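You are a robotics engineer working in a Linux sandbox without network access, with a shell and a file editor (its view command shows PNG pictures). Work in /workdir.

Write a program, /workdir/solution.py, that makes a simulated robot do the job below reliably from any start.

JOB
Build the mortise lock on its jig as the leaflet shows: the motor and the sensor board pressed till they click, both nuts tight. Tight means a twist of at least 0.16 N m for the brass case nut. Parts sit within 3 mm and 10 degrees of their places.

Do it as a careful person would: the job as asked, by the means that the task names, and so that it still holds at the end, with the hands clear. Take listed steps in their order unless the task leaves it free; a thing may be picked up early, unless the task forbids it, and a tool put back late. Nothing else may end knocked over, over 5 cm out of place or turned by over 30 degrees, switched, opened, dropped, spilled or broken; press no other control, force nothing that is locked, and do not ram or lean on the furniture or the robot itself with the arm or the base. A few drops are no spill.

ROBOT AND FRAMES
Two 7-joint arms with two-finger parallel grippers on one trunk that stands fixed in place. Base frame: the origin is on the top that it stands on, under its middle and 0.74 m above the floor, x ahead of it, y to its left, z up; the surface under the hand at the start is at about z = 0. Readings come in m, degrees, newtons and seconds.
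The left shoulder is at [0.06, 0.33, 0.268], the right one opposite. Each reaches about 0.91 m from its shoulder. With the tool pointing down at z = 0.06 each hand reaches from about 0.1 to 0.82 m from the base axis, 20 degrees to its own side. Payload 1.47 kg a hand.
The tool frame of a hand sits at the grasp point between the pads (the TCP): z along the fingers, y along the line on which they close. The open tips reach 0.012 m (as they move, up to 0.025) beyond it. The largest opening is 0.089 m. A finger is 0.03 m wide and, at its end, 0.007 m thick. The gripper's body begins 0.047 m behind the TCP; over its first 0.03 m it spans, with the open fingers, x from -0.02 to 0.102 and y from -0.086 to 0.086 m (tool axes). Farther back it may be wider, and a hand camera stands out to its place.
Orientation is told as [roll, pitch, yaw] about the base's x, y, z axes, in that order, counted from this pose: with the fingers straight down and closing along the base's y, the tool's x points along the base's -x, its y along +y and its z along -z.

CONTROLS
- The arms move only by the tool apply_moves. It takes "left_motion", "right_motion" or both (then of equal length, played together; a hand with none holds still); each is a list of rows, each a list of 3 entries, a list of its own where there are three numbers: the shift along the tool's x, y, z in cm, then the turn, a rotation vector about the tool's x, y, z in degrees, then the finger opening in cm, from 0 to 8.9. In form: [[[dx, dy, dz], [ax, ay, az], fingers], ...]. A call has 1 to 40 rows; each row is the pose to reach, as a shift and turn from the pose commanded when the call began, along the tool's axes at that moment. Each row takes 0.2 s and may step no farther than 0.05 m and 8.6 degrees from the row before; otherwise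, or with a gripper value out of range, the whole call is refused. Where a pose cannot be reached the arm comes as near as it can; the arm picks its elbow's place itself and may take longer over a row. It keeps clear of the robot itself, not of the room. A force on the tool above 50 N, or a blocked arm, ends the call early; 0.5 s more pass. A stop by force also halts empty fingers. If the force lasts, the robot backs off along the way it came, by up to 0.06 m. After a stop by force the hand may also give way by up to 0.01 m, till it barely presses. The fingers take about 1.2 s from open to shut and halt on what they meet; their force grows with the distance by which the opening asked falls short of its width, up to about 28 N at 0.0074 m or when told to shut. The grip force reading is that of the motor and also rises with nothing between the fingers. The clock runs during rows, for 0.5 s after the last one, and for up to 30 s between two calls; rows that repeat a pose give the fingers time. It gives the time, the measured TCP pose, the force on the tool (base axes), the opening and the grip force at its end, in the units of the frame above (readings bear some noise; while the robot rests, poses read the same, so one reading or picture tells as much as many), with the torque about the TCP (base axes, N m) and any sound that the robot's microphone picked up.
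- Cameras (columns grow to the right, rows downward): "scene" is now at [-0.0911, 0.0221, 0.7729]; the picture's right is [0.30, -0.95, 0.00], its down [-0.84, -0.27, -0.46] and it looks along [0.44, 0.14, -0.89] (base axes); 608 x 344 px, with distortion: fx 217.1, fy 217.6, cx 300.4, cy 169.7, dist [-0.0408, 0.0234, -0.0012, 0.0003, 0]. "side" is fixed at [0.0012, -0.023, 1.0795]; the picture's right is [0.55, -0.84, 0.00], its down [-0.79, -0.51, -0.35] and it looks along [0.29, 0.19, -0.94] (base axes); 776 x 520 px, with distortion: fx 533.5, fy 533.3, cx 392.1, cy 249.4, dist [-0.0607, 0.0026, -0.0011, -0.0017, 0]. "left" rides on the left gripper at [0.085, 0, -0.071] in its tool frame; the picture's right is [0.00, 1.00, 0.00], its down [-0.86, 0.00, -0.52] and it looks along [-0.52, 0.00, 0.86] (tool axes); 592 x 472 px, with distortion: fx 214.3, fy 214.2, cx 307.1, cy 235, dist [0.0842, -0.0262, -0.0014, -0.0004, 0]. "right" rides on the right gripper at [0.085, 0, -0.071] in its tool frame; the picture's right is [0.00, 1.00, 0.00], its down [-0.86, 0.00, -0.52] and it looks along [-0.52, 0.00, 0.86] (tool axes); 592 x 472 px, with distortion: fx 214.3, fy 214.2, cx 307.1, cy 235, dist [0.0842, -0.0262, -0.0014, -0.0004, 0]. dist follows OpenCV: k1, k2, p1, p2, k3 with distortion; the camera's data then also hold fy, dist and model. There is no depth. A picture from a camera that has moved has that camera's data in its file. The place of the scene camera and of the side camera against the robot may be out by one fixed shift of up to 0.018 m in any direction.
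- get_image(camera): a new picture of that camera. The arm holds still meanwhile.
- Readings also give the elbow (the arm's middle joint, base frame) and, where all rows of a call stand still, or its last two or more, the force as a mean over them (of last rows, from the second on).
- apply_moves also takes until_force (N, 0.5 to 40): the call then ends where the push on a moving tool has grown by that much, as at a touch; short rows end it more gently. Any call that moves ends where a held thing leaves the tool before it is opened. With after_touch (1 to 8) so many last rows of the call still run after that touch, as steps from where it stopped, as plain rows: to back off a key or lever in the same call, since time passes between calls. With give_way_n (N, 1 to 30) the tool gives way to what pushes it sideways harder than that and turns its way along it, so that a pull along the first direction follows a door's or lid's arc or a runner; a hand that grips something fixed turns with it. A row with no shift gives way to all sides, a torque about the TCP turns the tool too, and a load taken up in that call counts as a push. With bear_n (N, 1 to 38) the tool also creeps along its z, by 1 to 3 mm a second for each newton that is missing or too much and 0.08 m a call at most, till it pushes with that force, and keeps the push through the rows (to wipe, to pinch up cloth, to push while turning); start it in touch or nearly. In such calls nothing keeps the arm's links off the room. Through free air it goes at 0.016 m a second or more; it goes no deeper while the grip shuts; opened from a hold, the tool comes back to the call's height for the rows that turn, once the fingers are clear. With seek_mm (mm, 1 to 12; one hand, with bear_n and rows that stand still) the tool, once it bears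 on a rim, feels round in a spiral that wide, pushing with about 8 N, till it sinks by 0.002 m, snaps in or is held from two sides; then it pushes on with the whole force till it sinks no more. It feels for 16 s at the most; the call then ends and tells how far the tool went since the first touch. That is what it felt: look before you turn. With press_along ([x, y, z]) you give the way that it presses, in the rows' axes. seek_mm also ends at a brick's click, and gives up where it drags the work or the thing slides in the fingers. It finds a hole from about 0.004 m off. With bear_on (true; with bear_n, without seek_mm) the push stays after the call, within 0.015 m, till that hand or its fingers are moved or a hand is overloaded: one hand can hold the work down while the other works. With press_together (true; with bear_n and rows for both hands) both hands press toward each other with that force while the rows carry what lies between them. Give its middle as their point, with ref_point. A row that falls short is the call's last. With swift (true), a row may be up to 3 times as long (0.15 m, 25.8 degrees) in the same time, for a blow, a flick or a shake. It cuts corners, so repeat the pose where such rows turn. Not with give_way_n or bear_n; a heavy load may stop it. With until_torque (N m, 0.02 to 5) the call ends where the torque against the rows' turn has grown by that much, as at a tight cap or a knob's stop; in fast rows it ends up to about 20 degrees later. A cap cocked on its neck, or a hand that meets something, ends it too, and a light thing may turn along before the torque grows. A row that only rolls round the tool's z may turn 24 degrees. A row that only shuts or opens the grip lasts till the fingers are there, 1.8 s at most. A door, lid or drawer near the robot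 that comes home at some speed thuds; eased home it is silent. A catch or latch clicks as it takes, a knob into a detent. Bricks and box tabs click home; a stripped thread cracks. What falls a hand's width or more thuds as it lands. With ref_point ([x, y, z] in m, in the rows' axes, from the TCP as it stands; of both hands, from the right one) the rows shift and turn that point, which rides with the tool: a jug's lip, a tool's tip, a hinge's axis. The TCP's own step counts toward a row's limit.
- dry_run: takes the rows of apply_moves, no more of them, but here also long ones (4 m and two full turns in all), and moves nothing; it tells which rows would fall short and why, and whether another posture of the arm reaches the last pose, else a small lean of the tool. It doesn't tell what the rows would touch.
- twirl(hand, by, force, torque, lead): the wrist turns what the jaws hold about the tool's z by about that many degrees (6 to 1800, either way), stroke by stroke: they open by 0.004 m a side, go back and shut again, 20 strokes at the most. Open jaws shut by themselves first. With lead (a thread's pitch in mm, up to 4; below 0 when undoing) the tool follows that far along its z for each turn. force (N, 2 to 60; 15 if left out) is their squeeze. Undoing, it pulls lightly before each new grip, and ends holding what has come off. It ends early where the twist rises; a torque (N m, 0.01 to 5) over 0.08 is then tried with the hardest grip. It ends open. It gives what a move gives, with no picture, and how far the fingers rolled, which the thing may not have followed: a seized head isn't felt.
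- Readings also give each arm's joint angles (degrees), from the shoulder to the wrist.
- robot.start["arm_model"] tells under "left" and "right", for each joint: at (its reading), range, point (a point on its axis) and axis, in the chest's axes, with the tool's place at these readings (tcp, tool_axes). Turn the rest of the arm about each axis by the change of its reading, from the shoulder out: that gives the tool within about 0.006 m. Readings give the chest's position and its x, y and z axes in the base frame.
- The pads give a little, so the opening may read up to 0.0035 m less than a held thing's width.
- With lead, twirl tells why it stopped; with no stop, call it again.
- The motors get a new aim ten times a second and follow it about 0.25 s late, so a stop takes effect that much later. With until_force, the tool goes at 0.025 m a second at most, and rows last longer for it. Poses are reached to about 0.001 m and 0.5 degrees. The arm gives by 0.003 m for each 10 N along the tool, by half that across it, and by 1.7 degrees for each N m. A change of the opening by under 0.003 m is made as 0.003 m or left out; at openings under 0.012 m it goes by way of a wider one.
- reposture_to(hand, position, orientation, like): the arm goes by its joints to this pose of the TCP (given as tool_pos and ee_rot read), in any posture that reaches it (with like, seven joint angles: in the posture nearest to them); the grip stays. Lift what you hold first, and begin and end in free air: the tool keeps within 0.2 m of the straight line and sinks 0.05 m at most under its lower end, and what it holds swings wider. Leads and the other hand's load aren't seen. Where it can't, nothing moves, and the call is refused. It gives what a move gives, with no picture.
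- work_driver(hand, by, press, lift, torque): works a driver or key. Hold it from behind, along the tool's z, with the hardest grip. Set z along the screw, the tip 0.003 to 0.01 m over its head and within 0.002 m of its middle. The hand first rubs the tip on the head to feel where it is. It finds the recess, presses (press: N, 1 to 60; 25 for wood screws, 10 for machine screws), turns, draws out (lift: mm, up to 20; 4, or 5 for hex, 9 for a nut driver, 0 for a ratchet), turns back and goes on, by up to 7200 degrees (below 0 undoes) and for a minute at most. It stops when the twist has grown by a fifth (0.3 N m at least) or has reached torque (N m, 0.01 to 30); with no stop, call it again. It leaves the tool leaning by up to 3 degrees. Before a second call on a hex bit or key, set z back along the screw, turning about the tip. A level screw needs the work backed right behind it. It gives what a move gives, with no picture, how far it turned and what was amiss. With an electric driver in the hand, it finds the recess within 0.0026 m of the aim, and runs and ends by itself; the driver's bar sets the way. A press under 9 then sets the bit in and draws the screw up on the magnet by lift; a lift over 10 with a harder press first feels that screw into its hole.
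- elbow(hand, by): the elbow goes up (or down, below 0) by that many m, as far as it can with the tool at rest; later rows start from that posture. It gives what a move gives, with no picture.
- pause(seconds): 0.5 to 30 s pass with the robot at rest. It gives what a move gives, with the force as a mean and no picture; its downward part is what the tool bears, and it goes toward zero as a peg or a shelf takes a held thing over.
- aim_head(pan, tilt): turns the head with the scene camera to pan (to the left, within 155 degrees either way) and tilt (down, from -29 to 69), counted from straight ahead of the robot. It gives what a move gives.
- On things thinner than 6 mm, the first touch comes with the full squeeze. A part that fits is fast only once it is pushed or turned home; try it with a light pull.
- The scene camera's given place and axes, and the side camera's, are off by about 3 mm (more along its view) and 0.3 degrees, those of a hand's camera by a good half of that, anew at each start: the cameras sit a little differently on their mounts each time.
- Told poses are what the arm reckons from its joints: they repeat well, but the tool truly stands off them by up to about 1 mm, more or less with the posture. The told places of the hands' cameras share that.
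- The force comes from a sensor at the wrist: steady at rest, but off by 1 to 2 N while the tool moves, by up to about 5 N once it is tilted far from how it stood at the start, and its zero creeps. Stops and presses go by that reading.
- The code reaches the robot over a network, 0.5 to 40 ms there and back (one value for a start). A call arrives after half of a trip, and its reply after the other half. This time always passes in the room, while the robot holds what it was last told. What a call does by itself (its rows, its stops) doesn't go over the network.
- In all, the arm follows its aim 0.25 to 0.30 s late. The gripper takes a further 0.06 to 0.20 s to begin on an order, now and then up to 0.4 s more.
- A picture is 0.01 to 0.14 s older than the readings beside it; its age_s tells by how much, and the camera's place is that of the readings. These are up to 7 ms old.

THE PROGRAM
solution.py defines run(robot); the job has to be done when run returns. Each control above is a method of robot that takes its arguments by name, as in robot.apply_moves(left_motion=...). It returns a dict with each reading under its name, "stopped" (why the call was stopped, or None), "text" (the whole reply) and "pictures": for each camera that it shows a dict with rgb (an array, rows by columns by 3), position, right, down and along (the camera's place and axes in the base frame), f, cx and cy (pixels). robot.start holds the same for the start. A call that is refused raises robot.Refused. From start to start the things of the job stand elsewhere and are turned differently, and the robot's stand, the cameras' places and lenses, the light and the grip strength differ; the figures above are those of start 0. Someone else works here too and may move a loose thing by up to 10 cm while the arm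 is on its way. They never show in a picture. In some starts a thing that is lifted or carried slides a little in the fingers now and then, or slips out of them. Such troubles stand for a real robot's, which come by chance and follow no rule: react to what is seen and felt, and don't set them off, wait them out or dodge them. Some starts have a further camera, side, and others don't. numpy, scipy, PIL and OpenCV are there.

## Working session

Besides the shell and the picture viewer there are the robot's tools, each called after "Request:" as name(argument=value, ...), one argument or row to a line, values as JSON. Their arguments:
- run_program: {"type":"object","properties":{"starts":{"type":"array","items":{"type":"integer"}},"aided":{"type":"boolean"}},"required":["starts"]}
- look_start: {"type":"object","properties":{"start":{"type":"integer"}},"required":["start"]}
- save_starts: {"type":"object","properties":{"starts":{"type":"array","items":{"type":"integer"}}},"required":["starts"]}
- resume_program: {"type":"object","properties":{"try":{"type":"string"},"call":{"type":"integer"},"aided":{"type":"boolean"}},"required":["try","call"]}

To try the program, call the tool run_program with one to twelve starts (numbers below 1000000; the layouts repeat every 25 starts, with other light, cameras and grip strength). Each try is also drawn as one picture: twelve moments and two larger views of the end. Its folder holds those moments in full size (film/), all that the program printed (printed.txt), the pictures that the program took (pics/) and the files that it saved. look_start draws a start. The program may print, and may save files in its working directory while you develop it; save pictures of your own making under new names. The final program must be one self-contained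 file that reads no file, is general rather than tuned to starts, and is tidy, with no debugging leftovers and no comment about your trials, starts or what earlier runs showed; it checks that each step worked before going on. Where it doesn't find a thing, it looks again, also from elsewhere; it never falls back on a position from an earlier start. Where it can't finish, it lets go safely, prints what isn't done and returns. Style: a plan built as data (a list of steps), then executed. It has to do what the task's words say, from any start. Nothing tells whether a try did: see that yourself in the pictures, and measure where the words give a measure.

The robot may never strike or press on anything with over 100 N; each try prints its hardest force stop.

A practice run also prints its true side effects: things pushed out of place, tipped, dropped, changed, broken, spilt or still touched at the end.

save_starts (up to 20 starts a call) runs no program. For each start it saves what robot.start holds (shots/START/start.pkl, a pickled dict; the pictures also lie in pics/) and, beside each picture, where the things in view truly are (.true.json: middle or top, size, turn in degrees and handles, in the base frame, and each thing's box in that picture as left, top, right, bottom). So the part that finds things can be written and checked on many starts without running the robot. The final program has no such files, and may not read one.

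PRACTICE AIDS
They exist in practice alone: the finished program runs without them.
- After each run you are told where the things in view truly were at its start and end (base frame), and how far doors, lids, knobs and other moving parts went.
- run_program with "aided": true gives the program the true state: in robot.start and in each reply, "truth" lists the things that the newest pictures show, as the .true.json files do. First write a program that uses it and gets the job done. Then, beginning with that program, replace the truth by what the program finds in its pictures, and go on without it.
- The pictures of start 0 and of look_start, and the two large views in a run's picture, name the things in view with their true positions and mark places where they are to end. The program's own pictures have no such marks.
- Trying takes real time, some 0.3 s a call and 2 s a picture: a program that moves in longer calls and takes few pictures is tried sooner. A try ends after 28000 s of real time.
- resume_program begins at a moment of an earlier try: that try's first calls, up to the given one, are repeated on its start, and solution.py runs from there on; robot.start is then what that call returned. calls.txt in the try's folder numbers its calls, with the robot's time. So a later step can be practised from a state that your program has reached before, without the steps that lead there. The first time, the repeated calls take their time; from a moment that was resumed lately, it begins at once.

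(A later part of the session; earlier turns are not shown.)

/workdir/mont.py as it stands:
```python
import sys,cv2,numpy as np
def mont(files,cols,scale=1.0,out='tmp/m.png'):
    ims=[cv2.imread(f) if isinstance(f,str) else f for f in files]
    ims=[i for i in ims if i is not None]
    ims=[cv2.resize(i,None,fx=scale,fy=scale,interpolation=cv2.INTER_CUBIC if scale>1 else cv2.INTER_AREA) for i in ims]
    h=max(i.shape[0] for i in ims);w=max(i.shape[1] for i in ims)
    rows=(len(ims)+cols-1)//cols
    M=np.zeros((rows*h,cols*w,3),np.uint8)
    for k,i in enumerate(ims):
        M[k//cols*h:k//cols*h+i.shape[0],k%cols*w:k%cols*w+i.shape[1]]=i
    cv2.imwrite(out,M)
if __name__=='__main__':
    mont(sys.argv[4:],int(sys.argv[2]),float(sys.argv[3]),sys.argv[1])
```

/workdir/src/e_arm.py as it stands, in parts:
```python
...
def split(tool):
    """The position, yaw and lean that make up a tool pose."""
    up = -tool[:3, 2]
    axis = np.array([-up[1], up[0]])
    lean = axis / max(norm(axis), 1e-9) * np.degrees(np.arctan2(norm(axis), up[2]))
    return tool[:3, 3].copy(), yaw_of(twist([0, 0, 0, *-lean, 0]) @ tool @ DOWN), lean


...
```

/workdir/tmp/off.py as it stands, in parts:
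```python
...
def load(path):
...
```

Request:
run_program(
  starts=[115,116,117,118,119],
  aided=false,
)

```text
start 115: the program ran to its end; ended at 1132 s after 742 calls; force stops 0; side effects: none; picture: runs/058_start115/film.png
truly, at the start (base frame, m): brass latch bolt middle [0.177, 0.261, 0.009], turned 81.0 degrees; red bolt spring middle [0.297, 0.416, 0.006], turned 96.0 degrees; bronze follower middle [0.518, 0.403, 0.01], turned -66.0 degrees; brass tumbler plate middle [0.415, 0.352, 0.018], turned -90.0 degrees; blue tumbler plate middle [0.415, 0.404, 0.018], turned -90.0 degrees; copper tumbler plate middle [0.415, 0.456, 0.018], turned -90.0 degrees; large white gear middle [0.406, 0.067, 0.008], turned 46.0 degrees; small black gear middle [0.206, -0.194, 0.008], turned 159.0 degrees; yellow spacer sleeve middle [0.502, 0.483, 0.01], turned 8.0 degrees; yellow spacer sleeve middle [0.474, 0.19, 0.01], turned -140.0 degrees; mortise case cover middle [0.453, -0.265, 0.014], turned -73.0 degrees; square handle bar middle [0.433, 0.58, 0.04], turned -90.0 degrees; brass case nut middle [0.213, 0.137, 0.009], turned 78.0 degrees; brass case nut middle [0.259, 0.008, 0.009], turned -100.0 degrees; worm drive motor middle [0.351, -0.016, 0.008], turned 177.0 degrees; bolt sensor board middle [0.437, -0.015, 0.008], turned 22.0 degrees
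truly, at the end (base frame, m): brass latch bolt middle [0.322, 0.24, 0.024], turned -89.0 degrees; red bolt spring middle [0.276, 0.24, 0.021], turned 90.0 degrees; bronze follower middle [0.303, 0.219, 0.025], turned -90.0 degrees; brass tumbler plate middle [0.3, 0.168, 0.021], turned -91.0 degrees; blue tumbler plate middle [0.299, 0.168, 0.025], turned -91.0 degrees; copper tumbler plate middle [0.3, 0.168, 0.029], turned -90.0 degrees; large white gear middle [0.293, 0.124, 0.023], turned 60.0 degrees; small black gear middle [0.318, 0.108, 0.023], turned 129.0 degrees; yellow spacer sleeve middle [0.34, 0.206, 0.025], turned 38.0 degrees; yellow spacer sleeve middle [0.266, 0.141, 0.025], turned 174.0 degrees; mortise case cover middle [0.304, 0.17, 0.033], turned -90.0 degrees; square handle bar middle [0.303, 0.206, 0.047], turned -180.0 degrees; brass case nut middle [0.266, 0.141, 0.046], turned -80.0 degrees; brass case nut middle [0.339, 0.206, 0.046], turned -149.0 degrees; worm drive motor middle [0.297, 0.091, 0.023], turned -89.0 degrees; bolt sensor board middle [0.344, 0.124, 0.023], turned -90.0 degrees
The spring is fitted, at attempt 1.
The latch bolt is fitted, at attempt 2.
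The dead bolt is fitted, at attempt 1.
The follower is fitted, at attempt 1.
The brass tumbler is fitted, at attempt 1.
The blue tumbler is fitted, at attempt 1.
The copper tumbler is fitted, at attempt 1.
The sensor board is fitted, at attempt 1.
The motor is fitted, at attempt 1.
The black gear is fitted, at attempt 1.
The white gear is fitted, at attempt 1.
The sleeve is fitted, at attempt 1.
The sleeve is fitted, at attempt 1.
The cover is fitted, at attempt 1.
The nut is fitted, at attempt 1.
The nut is fitted, at attempt 1.
The bar is fitted, at attempt 1.

start 116: the program ran to its end; ended at 1285 s after 879 calls; force stops 0; side effects: none; picture: runs/058_start116/film.png
truly, at the start (base frame, m): brass latch bolt middle [0.277, 0.464, 0.009], turned 31.0 degrees; red bolt spring middle [0.184, 0.443, 0.006], turned 111.0 degrees; bronze follower middle [0.204, 0.291, 0.01], turned -146.0 degrees; steel dead bolt middle [0.249, 0.608, 0.009], turned 116.0 degrees; brass tumbler plate middle [0.443, 0.312, 0.018], turned -88.0 degrees; blue tumbler plate middle [0.441, 0.364, 0.018], turned -88.0 degrees; copper tumbler plate middle [0.439, 0.416, 0.018], turned -88.0 degrees; large white gear middle [0.408, -0.066, 0.008], turned -99.0 degrees; small black gear middle [0.075, 0.015, 0.008], turned -62.0 degrees; yellow spacer sleeve middle [0.365, 0.552, 0.01], turned -138.0 degrees; yellow spacer sleeve middle [0.453, 0.455, 0.018], turned -86.0 degrees; mortise case cover middle [0.339, -0.264, 0.014], turned -80.0 degrees; square handle bar middle [0.453, 0.541, 0.04], turned -88.0 degrees; brass case nut middle [0.407, 0.212, 0.009], turned 115.0 degrees; brass case nut middle [0.587, -0.09, 0.009], turned 148.0 degrees; worm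 drive motor middle [0.376, 0.014, 0.008], turned -89.0 degrees
truly, at the end (base frame, m): brass latch bolt middle [0.322, 0.24, 0.024], turned -90.0 degrees; red bolt spring middle [0.276, 0.24, 0.021], turned 90.0 degrees; bronze follower middle [0.303, 0.219, 0.025], turned -91.0 degrees; steel dead bolt middle [0.308, 0.166, 0.024], turned -90.0 degrees; brass tumbler plate middle [0.3, 0.168, 0.021], turned -91.0 degrees; blue tumbler plate middle [0.3, 0.168, 0.025], turned -91.0 degrees; copper tumbler plate middle [0.3, 0.168, 0.029], turned -90.0 degrees; large white gear middle [0.293, 0.124, 0.023], turned -70.0 degrees; small black gear middle [0.318, 0.107, 0.023], turned -67.0 degrees; yellow spacer sleeve middle [0.339, 0.206, 0.025], turned -168.0 degrees; yellow spacer sleeve middle [0.265, 0.141, 0.025], turned -109.0 degrees; mortise case cover middle [0.304, 0.17, 0.033], turned -90.0 degrees; square handle bar middle [0.303, 0.205, 0.047], turned 179.0 degrees; brass case nut middle [0.339, 0.206, 0.046], turned 57.0 degrees; brass case nut middle [0.266, 0.141, 0.046], turned 77.0 degrees; bolt sensor board middle [0.344, 0.124, 0.023], turned -90.0 degrees
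The spring is fitted, at attempt 1.
The latch bolt is fitted, at attempt 1.
The dead bolt is fitted, at attempt 1.
The follower is fitted, at attempt 2.
The brass tumbler is fitted, at attempt 1.
The blue tumbler is fitted, at attempt 1.
The copper tumbler is fitted, at attempt 1.
The sensor board is fitted, at attempt 1.
The motor is fitted, at attempt 1.
Setback: the black gear is not rightly between the fingers.
The black gear is fitted, at attempt 3.
The white gear is fitted, at attempt 1.
The sleeve is fitted, at attempt 1.
The sleeve is fitted, at attempt 1.
The cover is fitted, at attempt 1.
The nut is fitted, at attempt 1.
The nut is fitted, at attempt 2.
The bar is fitted, at attempt 1.

start 117: the program ran to its end; ended at 1249 s after 850 calls; force stops 1, the hardest at 50 N; side effects: none; picture: runs/058_start117/film.png
truly, at the start (base frame, m): brass latch bolt middle [0.233, 0.526, 0.009], turned 13.0 degrees; red bolt spring middle [0.532, 0.53, 0.006], turned 6.0 degrees; bronze follower middle [0.153, 0.215, 0.01], turned -99.0 degrees; steel dead bolt middle [0.249, 0.352, 0.009], turned -7.0 degrees; brass tumbler plate middle [0.429, 0.38, 0.018], turned -87.0 degrees; blue tumbler plate middle [0.426, 0.432, 0.018], turned -87.0 degrees; copper tumbler plate middle [0.423, 0.484, 0.018], turned -87.0 degrees; large white gear middle [0.39, -0.015, 0.008], turned -46.0 degrees; small black gear middle [0.312, -0.135, 0.008], turned -104.0 degrees; yellow spacer sleeve middle [0.411, 0.22, 0.01], turned -89.0 degrees; yellow spacer sleeve middle [0.531, 0.477, 0.01], turned 32.0 degrees; mortise case cover middle [0.431, -0.164, 0.014], turned -87.0 degrees; square handle bar middle [0.434, 0.608, 0.04], turned -87.0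 degrees; brass case nut middle [0.465, 0.11, 0.009], turned 110.0 degrees; brass case nut middle [0.23, -0.01, 0.009], turned 106.0 degrees; worm drive motor middle [0.337, -0.062, 0.008], turned 0.0 degrees
truly, at the end (base frame, m): brass latch bolt middle [0.321, 0.24, 0.024], turned -90.0 degrees; red bolt spring middle [0.277, 0.239, 0.021], turned 90.0 degrees; bronze follower middle [0.303, 0.22, 0.025], turned -91.0 degrees; steel dead bolt middle [0.309, 0.165, 0.024], turned -90.0 degrees; brass tumbler plate middle [0.3, 0.168, 0.021], turned -91.0 degrees; blue tumbler plate middle [0.3, 0.167, 0.025], turned -90.0 degrees; copper tumbler plate middle [0.3, 0.168, 0.029], turned -90.0 degrees; large white gear middle [0.293, 0.124, 0.023], turned -16.0 degrees; small black gear middle [0.319, 0.108, 0.023], turned -149.0 degrees; yellow spacer sleeve middle [0.266, 0.141, 0.025], turned -134.0 degrees; yellow spacer sleeve middle [0.339, 0.206, 0.025], turned -25.0 degrees; mortise case cover middle [0.304, 0.169, 0.033], turned -90.0 degrees; square handle bar middle [0.304, 0.207, 0.047], turned 179.0 degrees; brass case nut middle [0.266, 0.141, 0.046], turned 40.0 degrees; brass case nut middle [0.339, 0.206, 0.046], turned -37.0 degrees; worm drive motor middle [0.297, 0.091, 0.023], turned -90.0 degrees
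The spring is fitted, at attempt 2.
The latch bolt is fitted, at attempt 1.
The dead bolt is fitted, at attempt 1.
The follower is fitted, at attempt 2.
The brass tumbler is fitted, at attempt 1.
The blue tumbler is fitted, at attempt 1.
The copper tumbler is fitted, at attempt 1.
The sensor board is fitted, at attempt 1.
The motor is fitted, at attempt 1.
The black gear is fitted, at attempt 1.
The white gear is fitted, at attempt 1.
Setback: there is no free way for the left hand.
The sleeve is fitted, at attempt 2.
The sleeve is fitted, at attempt 1.
The cover is fitted, at attempt 1.
The nut is fitted, at attempt 2.
The nut is fitted, at attempt 1.
The bar is fitted, at attempt 1.

start 118: the program ran to its end; ended at 1105 s after 739 calls; force stops 0; side effects: none; picture: runs/058_start118/film.png
truly, at the start (base frame, m): brass latch bolt middle [0.258, 0.374, 0.009], turned -167.0 degrees; red bolt spring middle [0.525, 0.466, 0.006], turned 156.0 degrees; bronze follower middle [0.305, 0.568, 0.01], turned -136.0 degrees; steel dead bolt middle [0.436, 0.657, 0.009], turned -102.0 degrees; brass tumbler plate middle [0.415, 0.352, 0.018], turned -90.0 degrees; blue tumbler plate middle [0.415, 0.404, 0.018], turned -90.0 degrees; copper tumbler plate middle [0.415, 0.456, 0.018], turned -90.0 degrees; large white gear middle [0.147, 0.121, 0.008], turned -145.0 degrees; small black gear middle [0.37, -0.119, 0.008], turned -124.0 degrees; yellow spacer sleeve middle [0.45, 0.299, 0.01], turned 108.0 degrees; yellow spacer sleeve middle [0.524, 0.544, 0.01], turned 69.0 degrees; mortise case cover middle [0.488, -0.173, 0.014], turned -108.0 degrees; square handle bar middle [0.433, 0.58, 0.04], turned -90.0 degrees; brass case nut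 middle [0.312, -0.026, 0.009], turned -155.0 degrees; brass case nut middle [0.362, -0.015, 0.009], turned -10.0 degrees; worm drive motor middle [0.151, 0.037, 0.008], turned -140.0 degrees
truly, at the end (base frame, m): brass latch bolt middle [0.32, 0.24, 0.024], turned -90.0 degrees; red bolt spring middle [0.276, 0.241, 0.021], turned -90.0 degrees; bronze follower middle [0.303, 0.22, 0.025], turned -91.0 degrees; brass tumbler plate middle [0.3, 0.168, 0.021], turned -91.0 degrees; blue tumbler plate middle [0.299, 0.169, 0.025], turned -90.0 degrees; copper tumbler plate middle [0.299, 0.168, 0.029], turned -90.0 degrees; large white gear middle [0.293, 0.124, 0.023], turned -99.0 degrees; small black gear middle [0.318, 0.108, 0.023], turned -169.0 degrees; yellow spacer sleeve middle [0.34, 0.206, 0.025], turned 109.0 degrees; yellow spacer sleeve middle [0.266, 0.141, 0.025], turned 113.0 degrees; mortise case cover middle [0.304, 0.17, 0.033], turned -90.0 degrees; square handle bar middle [0.303, 0.207, 0.047], turned -91.0 degrees; brass case nut middle [0.339, 0.206, 0.046], turned 152.0 degrees; brass case nut middle [0.266, 0.141, 0.046], turned -79.0 degrees; worm drive motor middle [0.296, 0.091, 0.023], turned -90.0 degrees; bolt sensor board middle [0.344, 0.124, 0.023], turned -91.0 degrees
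The spring is fitted, at attempt 2.
The latch bolt is fitted, at attempt 1.
The dead bolt is fitted, at attempt 1.
The follower is fitted, at attempt 1.
The brass tumbler is fitted, at attempt 1.
The blue tumbler is fitted, at attempt 1.
The copper tumbler is fitted, at attempt 1.
The sensor board is fitted, at attempt 1.
The motor is fitted, at attempt 1.
The black gear is fitted, at attempt 1.
The white gear is fitted, at attempt 1.
The sleeve is fitted, at attempt 1.
The sleeve is fitted, at attempt 1.
The cover is fitted, at attempt 1.
The nut is fitted, at attempt 1.
The nut is fitted, at attempt 1.
The bar is fitted, at attempt 2.

start 119: the program ran to its end; ended at 1214 s after 798 calls; force stops 0; side effects: none; picture: runs/058_start119/film.png
truly, at the start (base frame, m): brass latch bolt middle [0.321, 0.354, 0.009], turned -57.0 degrees; red bolt spring middle [0.467, 0.625, 0.006], turned -80.0 degrees; bronze follower middle [0.53, 0.421, 0.01], turned -29.0 degrees; steel dead bolt middle [0.153, 0.428, 0.009], turned -82.0 degrees; brass tumbler plate middle [0.425, 0.344, 0.018], turned -88.0 degrees; blue tumbler plate middle [0.424, 0.396, 0.018], turned -88.0 degrees; copper tumbler plate middle [0.422, 0.448, 0.018], turned -88.0 degrees; large white gear middle [0.394, 0.076, 0.008], turned 43.0 degrees; small black gear middle [0.186, 0.088, 0.008], turned 134.0 degrees; yellow spacer sleeve middle [0.358, 0.628, 0.01], turned -5.0 degrees; yellow spacer sleeve middle [0.433, 0.244, 0.01], turned -179.0 degrees; mortise case cover middle [0.42, -0.277, 0.014], turned -100.0 degrees; square handle bar middle [0.437, 0.572, 0.04], turned -88.0 degrees; brass case nut middle [0.278, 0.003, 0.009], turned -26.0 degrees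; brass case nut middle [0.386, -0.07, 0.009], turned -124.0 degrees; worm drive motor middle [0.549, -0.124, 0.008], turned 131.0 degrees
truly, at the end (base frame, m): brass latch bolt middle [0.322, 0.24, 0.024], turned -90.0 degrees; red bolt spring middle [0.276, 0.241, 0.021], turned 90.0 degrees; bronze follower middle [0.303, 0.219, 0.025], turned -90.0 degrees; steel dead bolt middle [0.309, 0.166, 0.024], turned -90.0 degrees; brass tumbler plate middle [0.299, 0.168, 0.021], turned -90.0 degrees; blue tumbler plate middle [0.299, 0.168, 0.025], turned -90.0 degrees; copper tumbler plate middle [0.3, 0.168, 0.029], turned -89.0 degrees; small black gear middle [0.318, 0.107, 0.023], turned 91.0 degrees; yellow spacer sleeve middle [0.266, 0.14, 0.025], turned -66.0 degrees; yellow spacer sleeve middle [0.339, 0.206, 0.025], turned -163.0 degrees; mortise case cover middle [0.304, 0.169, 0.033], turned -90.0 degrees; square handle bar middle [0.303, 0.206, 0.047], turned -180.0 degrees; brass case nut middle [0.339, 0.206, 0.046], turned -74.0 degrees; brass case nut middle [0.266, 0.141, 0.046], turned 168.0 degrees; worm drive motor middle [0.297, 0.091, 0.023], turned -90.0 degrees; bolt sensor board middle [0.344, 0.124, 0.023], turned -90.0 degrees
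The spring is fitted, at attempt 1.
The latch bolt is fitted, at attempt 2.
The dead bolt is fitted, at attempt 2.
The follower is fitted, at attempt 2.
The brass tumbler is fitted, at attempt 1.
The blue tumbler is fitted, at attempt 1.
The copper tumbler is fitted, at attempt 1.
The sensor board is fitted, at attempt 1.
The motor is fitted, at attempt 1.
The black gear is fitted, at attempt 1.
The white gear is fitted, at attempt 1.
The sleeve is fitted, at attempt 1.
The sleeve is fitted, at attempt 1.
The cover is fitted, at attempt 1.
The nut is fitted, at attempt 1.
The nut is fitted, at attempt 1.
The bar is fitted, at attempt 1.
```

```bash
cd /workdir && cmp solution.py tmp/final_058.py && echo same; grep -v -E "s (apply_moves|dry_run|get_image|elbow|twirl)$" runs/058_start117/calls.txt | cut -c1-200 | head; ls runs/058_start117; grep -l -i "force" runs/058_start117/*.txt
```

```text
same
calls.txt
film
film.png
pics
printed.txt
solution.py
```

Request:
run_program(
  starts=[120,121,122,123,124],
  aided=false,
)

```text
start 120: the program ran to its end; ended at 1237 s after 818 calls; force stops 0; side effects: none; picture: runs/059_start120/film.png
truly, at the start (base frame, m): brass latch bolt middle [0.381, 0.253, 0.009], turned 92.0 degrees; red bolt spring middle [0.151, 0.424, 0.006], turned 68.0 degrees; bronze follower middle [0.128, 0.051, 0.01], turned -57.0 degrees; steel dead bolt middle [0.148, 0.228, 0.009], turned -164.0 degrees; brass tumbler plate middle [0.326, 0.394, 0.018], turned -73.0 degrees; blue tumbler plate middle [0.311, 0.443, 0.018], turned -73.0 degrees; copper tumbler plate middle [0.296, 0.493, 0.018], turned -73.0 degrees; large white gear middle [0.345, 0.147, 0.008], turned -152.0 degrees; small black gear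 middle [0.126, -0.134, 0.008], turned 112.0 degrees; yellow spacer sleeve middle [0.401, 0.53, 0.01], turned -18.0 degrees; yellow spacer sleeve middle [0.442, 0.702, 0.01], turned -75.0 degrees; mortise case cover middle [0.394, -0.188, 0.014], turned 119.0 degrees; square handle bar middle [0.277, 0.617, 0.04], turned -73.0 degrees; brass case nut middle [0.207, -0.084, 0.009], turned -160.0 degrees; brass case nut middle [0.268, -0.032, 0.009], turned 61.0 degrees; worm drive motor middle [0.116, 0.126, 0.008], turned -110.0 degrees
truly, at the end (base frame, m): brass latch bolt middle [0.27, 0.24, 0.024], turned -90.0 degrees; bronze follower middle [0.254, 0.219, 0.025], turned -90.0 degrees; steel dead bolt middle [0.259, 0.166, 0.024], turned -90.0 degrees; brass tumbler plate middle [0.249, 0.168, 0.021], turned -90.0 degrees; blue tumbler plate middle [0.249, 0.168, 0.025], turned -90.0 degrees; copper tumbler plate middle [0.249, 0.168, 0.029], turned -90.0 degrees; large white gear middle [0.243, 0.124, 0.023], turned -31.0 degrees; small black gear middle [0.268, 0.108, 0.023], turned 83.0 degrees; yellow spacer sleeve middle [0.289, 0.206, 0.025], turned -48.0 degrees; yellow spacer sleeve middle [0.216, 0.141, 0.025], turned -104.0 degrees; mortise case cover middle [0.254, 0.169, 0.033], turned -90.0 degrees; square handle bar middle [0.254, 0.205, 0.047], turned -180.0 degrees; brass case nut middle [0.216, 0.141, 0.046], turned 174.0 degrees; brass case nut middle [0.289, 0.206, 0.046], turned 9.0 degrees; worm drive motor middle [0.247, 0.091, 0.023], turned -90.0 degrees; bolt sensor board middle [0.294, 0.124, 0.023], turned -90.0 degrees
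Setback: the left arm does not reach down to the seat.
The spring is fitted, at attempt 3.
The latch bolt is fitted, at attempt 1.
The dead bolt is fitted, at attempt 2.
The follower is fitted, at attempt 1.
The brass tumbler is fitted, at attempt 1.
The blue tumbler is fitted, at attempt 1.
The copper tumbler is fitted, at attempt 1.
The sensor board is fitted, at attempt 1.
The motor is fitted, at attempt 1.
The black gear is fitted, at attempt 1.
The white gear is fitted, at attempt 1.
The sleeve is fitted, at attempt 1.
The sleeve is fitted, at attempt 1.
The cover is fitted, at attempt 1.
The nut is fitted, at attempt 1.
The nut is fitted, at attempt 1.
The bar is fitted, at attempt 1.

start 121: the program ran to its end; ended at 1466 s after 950 calls; force stops 0; side effects: none; picture: runs/059_start121/film.png
truly, at the start (base frame, m): brass latch bolt middle [0.177, 0.208, 0.009], turned -18.0 degrees; red bolt spring middle [0.278, 0.432, 0.006], turned -140.0 degrees; bronze follower middle [0.5, 0.463, 0.01], turned 149.0 degrees; steel dead bolt middle [0.252, 0.585, 0.009], turned -33.0 degrees; brass tumbler plate middle [0.415, 0.352, 0.018], turned -90.0 degrees; blue tumbler plate middle [0.415, 0.404, 0.018], turned -90.0 degrees; copper tumbler plate middle [0.415, 0.456, 0.018], turned -90.0 degrees; large white gear middle [0.418, 0.075, 0.008], turned 34.0 degrees; small black gear middle [0.127, -0.021, 0.008], turned 179.0 degrees; yellow spacer sleeve middle [0.332, 0.608, 0.01], turned 162.0 degrees; yellow spacer sleeve middle [0.244, 0.363, 0.01], turned -125.0 degrees; mortise case cover middle [0.251, -0.228, 0.014], turned 96.0 degrees; square handle bar middle [0.433, 0.58, 0.04], turned -90.0 degrees; brass case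 nut middle [0.397, 0.146, 0.009], turned 4.0 degrees; brass case nut middle [0.461, -0.011, 0.009], turned 85.0 degrees; worm drive motor middle [0.518, -0.13, 0.008], turned 74.0 degrees
truly, at the end (base frame, m): brass latch bolt middle [0.322, 0.24, 0.024], turned -90.0 degrees; red bolt spring middle [0.276, 0.24, 0.021], turned -89.0 degrees; bronze follower middle [0.303, 0.219, 0.025], turned -89.0 degrees; steel dead bolt middle [0.308, 0.166, 0.024], turned -90.0 degrees; brass tumbler plate middle [0.3, 0.168, 0.021], turned -91.0 degrees; blue tumbler plate middle [0.299, 0.168, 0.025], turned -90.0 degrees; copper tumbler plate middle [0.3, 0.168, 0.029], turned -90.0 degrees; large white gear middle [0.293, 0.124, 0.023], turned 50.0 degrees; small black gear middle [0.318, 0.107, 0.023], turned 144.0 degrees; yellow spacer sleeve middle [0.339, 0.206, 0.025], turned 117.0 degrees; yellow spacer sleeve middle [0.266, 0.141, 0.025], turned 129.0 degrees; mortise case cover middle [0.303, 0.17, 0.033], turned -90.0 degrees; square handle bar middle [0.303, 0.205, 0.047], turned -90.0 degrees; brass case nut middle [0.266, 0.141, 0.046], turned -128.0 degrees; brass case nut middle [0.339, 0.206, 0.046], turned -3.0 degrees; worm drive motor middle [0.297, 0.091, 0.023], turned -91.0 degrees
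The spring is fitted, at attempt 1.
Setback: there is no free way for the left hand.
The latch bolt is fitted, at attempt 3.
The dead bolt is fitted, at attempt 1.
The follower is fitted, at attempt 1.
The brass tumbler is fitted, at attempt 1.
The blue tumbler is fitted, at attempt 1.
The copper tumbler is fitted, at attempt 1.
The sensor board is fitted, at attempt 1.
Setback: the motor does not go into its seat.
The motor is fitted, at attempt 2.
The black gear is fitted, at attempt 1.
The white gear is fitted, at attempt 1.
The sleeve is fitted, at attempt 1.
The sleeve is fitted, at attempt 1.
Setback: the cover slipped in the fingers.
The cover is fitted, at attempt 2.
The nut is fitted, at attempt 1.
Setback: the nut slipped in the fingers.
Setback: the nut slipped in the fingers.
The nut is fitted, at attempt 3.
The bar has slid in the fingers.
The bar is fitted, at attempt 1.

start 122: the program ran to its end; ended at 1121 s after 747 calls; force stops 0; side effects: none; picture: runs/059_start122/film.png
truly, at the start (base frame, m): brass latch bolt middle [0.259, 0.34, 0.009], turned 166.0 degrees; red bolt spring middle [0.348, 0.456, 0.006], turned 97.0 degrees; bronze follower middle [0.196, 0.18, 0.01], turned -128.0 degrees; steel dead bolt middle [0.205, 0.492, 0.009], turned -25.0 degrees; brass tumbler plate middle [0.428, 0.339, 0.018], turned -92.0 degrees; blue tumbler plate middle [0.43, 0.391, 0.018], turned -92.0 degrees; copper tumbler plate middle [0.432, 0.443, 0.018], turned -92.0 degrees; large white gear middle [0.169, 0.098, 0.008], turned 66.0 degrees; small black gear middle [0.19, -0.039, 0.008], turned -22.0 degrees; yellow spacer sleeve middle [0.183, 0.329, 0.01], turned 152.0 degrees; yellow spacer sleeve middle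 [0.25, 0.408, 0.01], turned -87.0 degrees; mortise case cover middle [0.438, -0.177, 0.014], turned -180.0 degrees; square handle bar middle [0.454, 0.566, 0.04], turned -92.0 degrees; brass case nut middle [0.425, 0.132, 0.009], turned -100.0 degrees; brass case nut middle [0.376, -0.074, 0.009], turned 164.0 degrees; worm drive motor middle [0.076, -0.14, 0.008], turned -115.0 degrees
truly, at the end (base frame, m): brass latch bolt middle [0.321, 0.24, 0.024], turned -90.0 degrees; red bolt spring middle [0.276, 0.24, 0.021], turned 90.0 degrees; bronze follower middle [0.303, 0.22, 0.025], turned -90.0 degrees; steel dead bolt middle [0.309, 0.166, 0.024], turned -89.0 degrees; brass tumbler plate middle [0.299, 0.168, 0.021], turned -91.0 degrees; blue tumbler plate middle [0.299, 0.168, 0.025], turned -91.0 degrees; copper tumbler plate middle [0.3, 0.168, 0.029], turned -90.0 degrees; large white gear middle [0.294, 0.124, 0.023], turned 111.0 degrees; small black gear middle [0.318, 0.108, 0.023], turned -51.0 degrees; yellow spacer sleeve middle [0.34, 0.206, 0.025], turned -26.0 degrees; mortise case cover middle [0.304, 0.17, 0.033], turned -90.0 degrees; square handle bar middle [0.303, 0.207, 0.047], turned 180.0 degrees; brass case nut middle [0.266, 0.141, 0.046], turned -175.0 degrees; brass case nut middle [0.339, 0.206, 0.046], turned 113.0 degrees; worm drive motor middle [0.297, 0.091, 0.023], turned -90.0 degrees; bolt sensor board middle [0.344, 0.124, 0.023], turned -90.0 degrees
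The spring is fitted, at attempt 1.
The latch bolt is fitted, at attempt 1.
The dead bolt is fitted, at attempt 1.
The follower is fitted, at attempt 1.
The brass tumbler is fitted, at attempt 1.
The blue tumbler is fitted, at attempt 1.
The copper tumbler is fitted, at attempt 1.
The sensor board is fitted, at attempt 1.
The motor is fitted, at attempt 1.
The black gear is fitted, at attempt 1.
The white gear is fitted, at attempt 1.
The sleeve is fitted, at attempt 1.
The sleeve is fitted, at attempt 2.
The cover is fitted, at attempt 1.
The nut is fitted, at attempt 1.
The nut is fitted, at attempt 1.
The bar is fitted, at attempt 1.

start 123: the program ran to its end; ended at 1107 s after 741 calls; force stops 0; side effects: none; picture: runs/059_start123/film.png
truly, at the start (base frame, m): brass latch bolt middle [0.424, 0.46, 0.009], turned -56.0 degrees; red bolt spring middle [0.501, 0.465, 0.006], turned 46.0 degrees; bronze follower middle [0.206, 0.366, 0.01], turned -161.0 degrees; steel dead bolt middle [0.443, 0.226, 0.009], turned -155.0 degrees; brass tumbler plate middle [0.317, 0.365, 0.018], turned -95.0 degrees; blue tumbler plate middle [0.322, 0.417, 0.018], turned -95.0 degrees; copper tumbler plate middle [0.326, 0.468, 0.018], turned -95.0 degrees; large white gear middle [0.195, -0.203, 0.008], turned 69.0 degrees; small black gear middle [0.367, -0.046, 0.008], turned 73.0 degrees; yellow spacer sleeve middle [0.434, 0.368, 0.01], turned -139.0 degrees; yellow spacer sleeve middle [0.437, 0.322, 0.01], turned 177.0 degrees; mortise case cover middle [0.42, -0.273, 0.014], turned -79.0 degrees; square handle bar middle [0.355, 0.59, 0.04], turned -95.0 degrees; brass case nut middle [0.188, 0.073, 0.009], turned -130.0 degrees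; brass case nut middle [0.345, 0.005, 0.009], turned -62.0 degrees; worm drive motor middle [0.409, 0.062, 0.008], turned -178.0 degrees
truly, at the end (base frame, m): brass latch bolt middle [0.322, 0.24, 0.024], turned -90.0 degrees; red bolt spring middle [0.277, 0.24, 0.021], turned -90.0 degrees; bronze follower middle [0.304, 0.22, 0.025], turned -90.0 degrees; steel dead bolt middle [0.309, 0.166, 0.024], turned -90.0 degrees; brass tumbler plate middle [0.299, 0.168, 0.021], turned -91.0 degrees; blue tumbler plate middle [0.299, 0.168, 0.025], turned -90.0 degrees; copper tumbler plate middle [0.3, 0.168, 0.029], turned -89.0 degrees; large white gear middle [0.294, 0.124, 0.023], turned 144.0 degrees; small black gear middle [0.318, 0.108, 0.023], turned 12.0 degrees; yellow spacer sleeve middle [0.267, 0.141, 0.025], turned 176.0 degrees; yellow spacer sleeve middle [0.339, 0.206, 0.025], turned 177.0 degrees; mortise case cover middle [0.304, 0.17, 0.033], turned -90.0 degrees; square handle bar middle [0.304, 0.206, 0.047], turned 180.0 degrees; brass case nut middle [0.266, 0.141, 0.046], turned 162.0 degrees; brass case nut middle [0.339, 0.206, 0.046], turned -114.0 degrees; worm drive motor middle [0.297, 0.091, 0.023], turned -89.0 degrees
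The spring is fitted, at attempt 1.
The latch bolt is fitted, at attempt 1.
The dead bolt is fitted, at attempt 1.
The follower is fitted, at attempt 2.
The brass tumbler is fitted, at attempt 1.
The blue tumbler is fitted, at attempt 1.
The copper tumbler is fitted, at attempt 1.
The sensor board is fitted, at attempt 1.
The motor is fitted, at attempt 1.
The black gear is fitted, at attempt 1.
The white gear is fitted, at attempt 1.
The sleeve is fitted, at attempt 1.
The sleeve is fitted, at attempt 1.
The cover is fitted, at attempt 1.
The nut is fitted, at attempt 1.
The nut is fitted, at attempt 1.
The bar is fitted, at attempt 1.

start 124: the program ran to its end; ended at 4596 s after 2720 calls; force stops 0; side effects: none; picture: runs/059_start124/film.png
truly, at the start (base frame, m): brass latch bolt middle [0.486, 0.587, 0.009], turned 65.0 degrees; red bolt spring middle [0.421, 0.637, 0.006], turned -113.0 degrees; bronze follower middle [0.473, 0.48, 0.01], turned -87.0 degrees; steel dead bolt middle [0.426, 0.196, 0.009], turned 105.0 degrees; brass tumbler plate middle [0.328, 0.344, 0.018], turned -92.0 degrees; blue tumbler plate middle [0.329, 0.396, 0.018], turned -92.0 degrees; copper tumbler plate middle [0.331, 0.448, 0.018], turned -92.0 degrees; large white gear middle [0.32, -0.033, 0.008], turned -154.0 degrees; small black gear middle [0.248, -0.151, 0.008], turned -145.0 degrees; yellow spacer sleeve middle [0.167, 0.211, 0.01], turned 126.0 degrees; mortise case cover middle [0.508, -0.127, 0.014], turned -167.0 degrees; square handle bar middle [0.353, 0.571, 0.04], turned -92.0 degrees; brass case nut middle [0.326, -0.097, 0.009], turned 48.0 degrees; brass case nut middle [0.191, 0.006, 0.009], turned -139.0 degrees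; worm drive motor middle [0.445, 0.087, 0.008], turned 77.0 degrees; bolt sensor board middle [0.215, -0.249, 0.008], turned 104.0 degrees
truly, at the end (base frame, m): brass latch bolt middle [0.322, 0.24, 0.024], turned -90.0 degrees; bronze follower middle [0.304, 0.219, 0.025], turned -91.0 degrees; steel dead bolt middle [0.308, 0.166, 0.024], turned -90.0 degrees; brass tumbler plate middle [0.299, 0.168, 0.021], turned -90.0 degrees; blue tumbler plate middle [0.299, 0.168, 0.025], turned -89.0 degrees; copper tumbler plate middle [0.3, 0.169, 0.029], turned -89.0 degrees; large white gear middle [0.293, 0.124, 0.023], turned -109.0 degrees; small black gear middle [0.318, 0.108, 0.023], turned -175.0 degrees; yellow spacer sleeve middle [0.266, 0.14, 0.025], turned 4.0 degrees; mortise case cover middle [0.304, 0.17, 0.033], turned -90.0 degrees; square handle bar middle [0.353, 0.571, 0.04], turned -92.0 degrees; brass case nut middle [0.266, 0.141, 0.046], turned -19.0 degrees; brass case nut middle [0.339, 0.206, 0.046], turned 169.0 degrees; worm drive motor middle [0.297, 0.091, 0.023], turned -90.0 degrees; bolt sensor board middle [0.344, 0.124, 0.023], turned -90.0 degrees; kitting board middle [0.331, 0.452, 0.013], turned -92.0 degrees
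The spring is fitted, at attempt 1.
The latch bolt is fitted, at attempt 1.
The dead bolt is fitted, at attempt 2.
The follower is fitted, at attempt 1.
The brass tumbler is fitted, at attempt 1.
The blue tumbler is fitted, at attempt 1.
The copper tumbler is fitted, at attempt 1.
The sensor board is fitted, at attempt 1.
The motor is fitted, at attempt 1.
The black gear is fitted, at attempt 1.
The white gear is fitted, at attempt 1.
The sleeve is fitted, at attempt 3.
The sleeve is fitted, at attempt 1.
Setback: there is no free way for the left hand.
The cover is fitted, at attempt 2.
The nut is fitted, at attempt 1.
The nut is fitted, at attempt 1.
Setback: the bar is not rightly between the fingers.
Setback: the bar is not rightly between the fingers.
Setback: the bar is not rightly between the fingers.
Setback: the bar is not rightly between the fingers.
Setback: the bar is not rightly between the fingers.
Setback: the bar is not rightly between the fingers.
Setback: the bar is not rightly between the fingers.
Setback: the bar is not rightly between the fingers.
Setback: the bar is not rightly between the fingers.
Setback: the bar is not rightly between the fingers.
Setback: the bar is not rightly between the fingers.
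Setback: the bar is not rightly between the fingers.
Setback: the bar is not rightly between the fingers.
Setback: the bar is not rightly between the fingers.
Setback: the bar is not rightly between the fingers.
Setback: the bar is not rightly between the fingers.
Setback: the bar is not rightly between the fingers.
Setback: the bar is not rightly between the fingers.
Setback: the bar is not rightly between the fingers.
Setback: the bar is not rightly between the fingers.
Setback: the bar is not rightly between the fingers.
Setback: the bar is not rightly between the fingers.
Setback: the bar is not rightly between the fingers.
Setback: the bar is not rightly between the fingers.
Stopped because the bar is not rightly between the fingers. Not fitted: bar.
```

```bash
cd /workdir && grep -n twirl runs/059_start124/calls.txt | tail -2; python - <<'EOF'
import glob, cv2, os, json
from mont import mont
fs = sorted(glob.glob('runs/059_start124/pics/*.png'), key=lambda f: int(os.path.basename(f).split('_')[0]))
n = lambda f: int(os.path.basename(f).split('_')[0])
last = max(int(l.split()[0]) for l in open('runs/059_start124/calls.txt') if 'twirl' in l)
k = next(i for i, f in enumerate(fs) if n(f) > last + 40)
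print(last, len(fs))
for f in fs[k:k + 50]:
    j = json.load(open(f[:-4] + '.json')) if os.path.exists(f[:-4] + '.json') else {}
    print(os.path.basename(f)[:-4], [round(1000 * x) for x in j.get('position', [])], end='; ')
EOF
```

```text
758:758 1170.7 s twirl
760:760 1232.8 s twirl
760 607
803_left [247, 135, 167]; 806_left [184, 117, 159]; 821_left [219, 70, 163]; 824_left [257, 124, 162]; 828_left [174, 645, 275]; 831_left [355, 752, 275]; 835_left [475, 498, 275]; 839_left [473, 389, 276]; 843_left [330, 10, 274]; 847_left [567, 194, 275]; 850_left [575, 430, 275]; 853_left [326, 516, 274]; 856_left [373, 301, 275]; 859_left [289, 99, 275]; 864_right [234, 46, 276]; 868_right [243, 79, 277]; 871_right [414, -56, 276]; 874_right [496, -231, 276]; 878_right [544, -330, 276]; 881_right [380, -274, 276]; 885_right [284, -81, 276]; 892_left [156, 806, 172]; 896_left [266, 854, 172]; 900_left [315, 743, 172]; 903_left [230, 754, 172]; 907_left [164, 855, 173]; 911_left [65, 788, 173]; 914_left [127, 801, 172]; 919_left [233, 856, 172]; 923_left [287, 748, 172]; 926_left [337, 740, 172]; 930_left [294, 851, 172]; 934_left [182, 810, 173]; 937_left [107, 799, 172]; 941_left [212, 857, 171]; 945_left [270, 752, 172]; 948_left [250, 754, 172]; 953_left [189, 856, 172]; 957_left [86, 794, 172]; 971_left [91, 794, 172]; 975_left [194, 855, 172]; 979_left [256, 752, 172]; 983_left [174, 644, 319]; 986_left [356, 751, 320]; 990_left [475, 497, 320]; 995_left [474, 389, 320]; 999_left [330, 11, 319]; 1003_left [567, 194, 320]; 1006_left [574, 430, 320]; 1009_left [326, 516, 320]; 
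```

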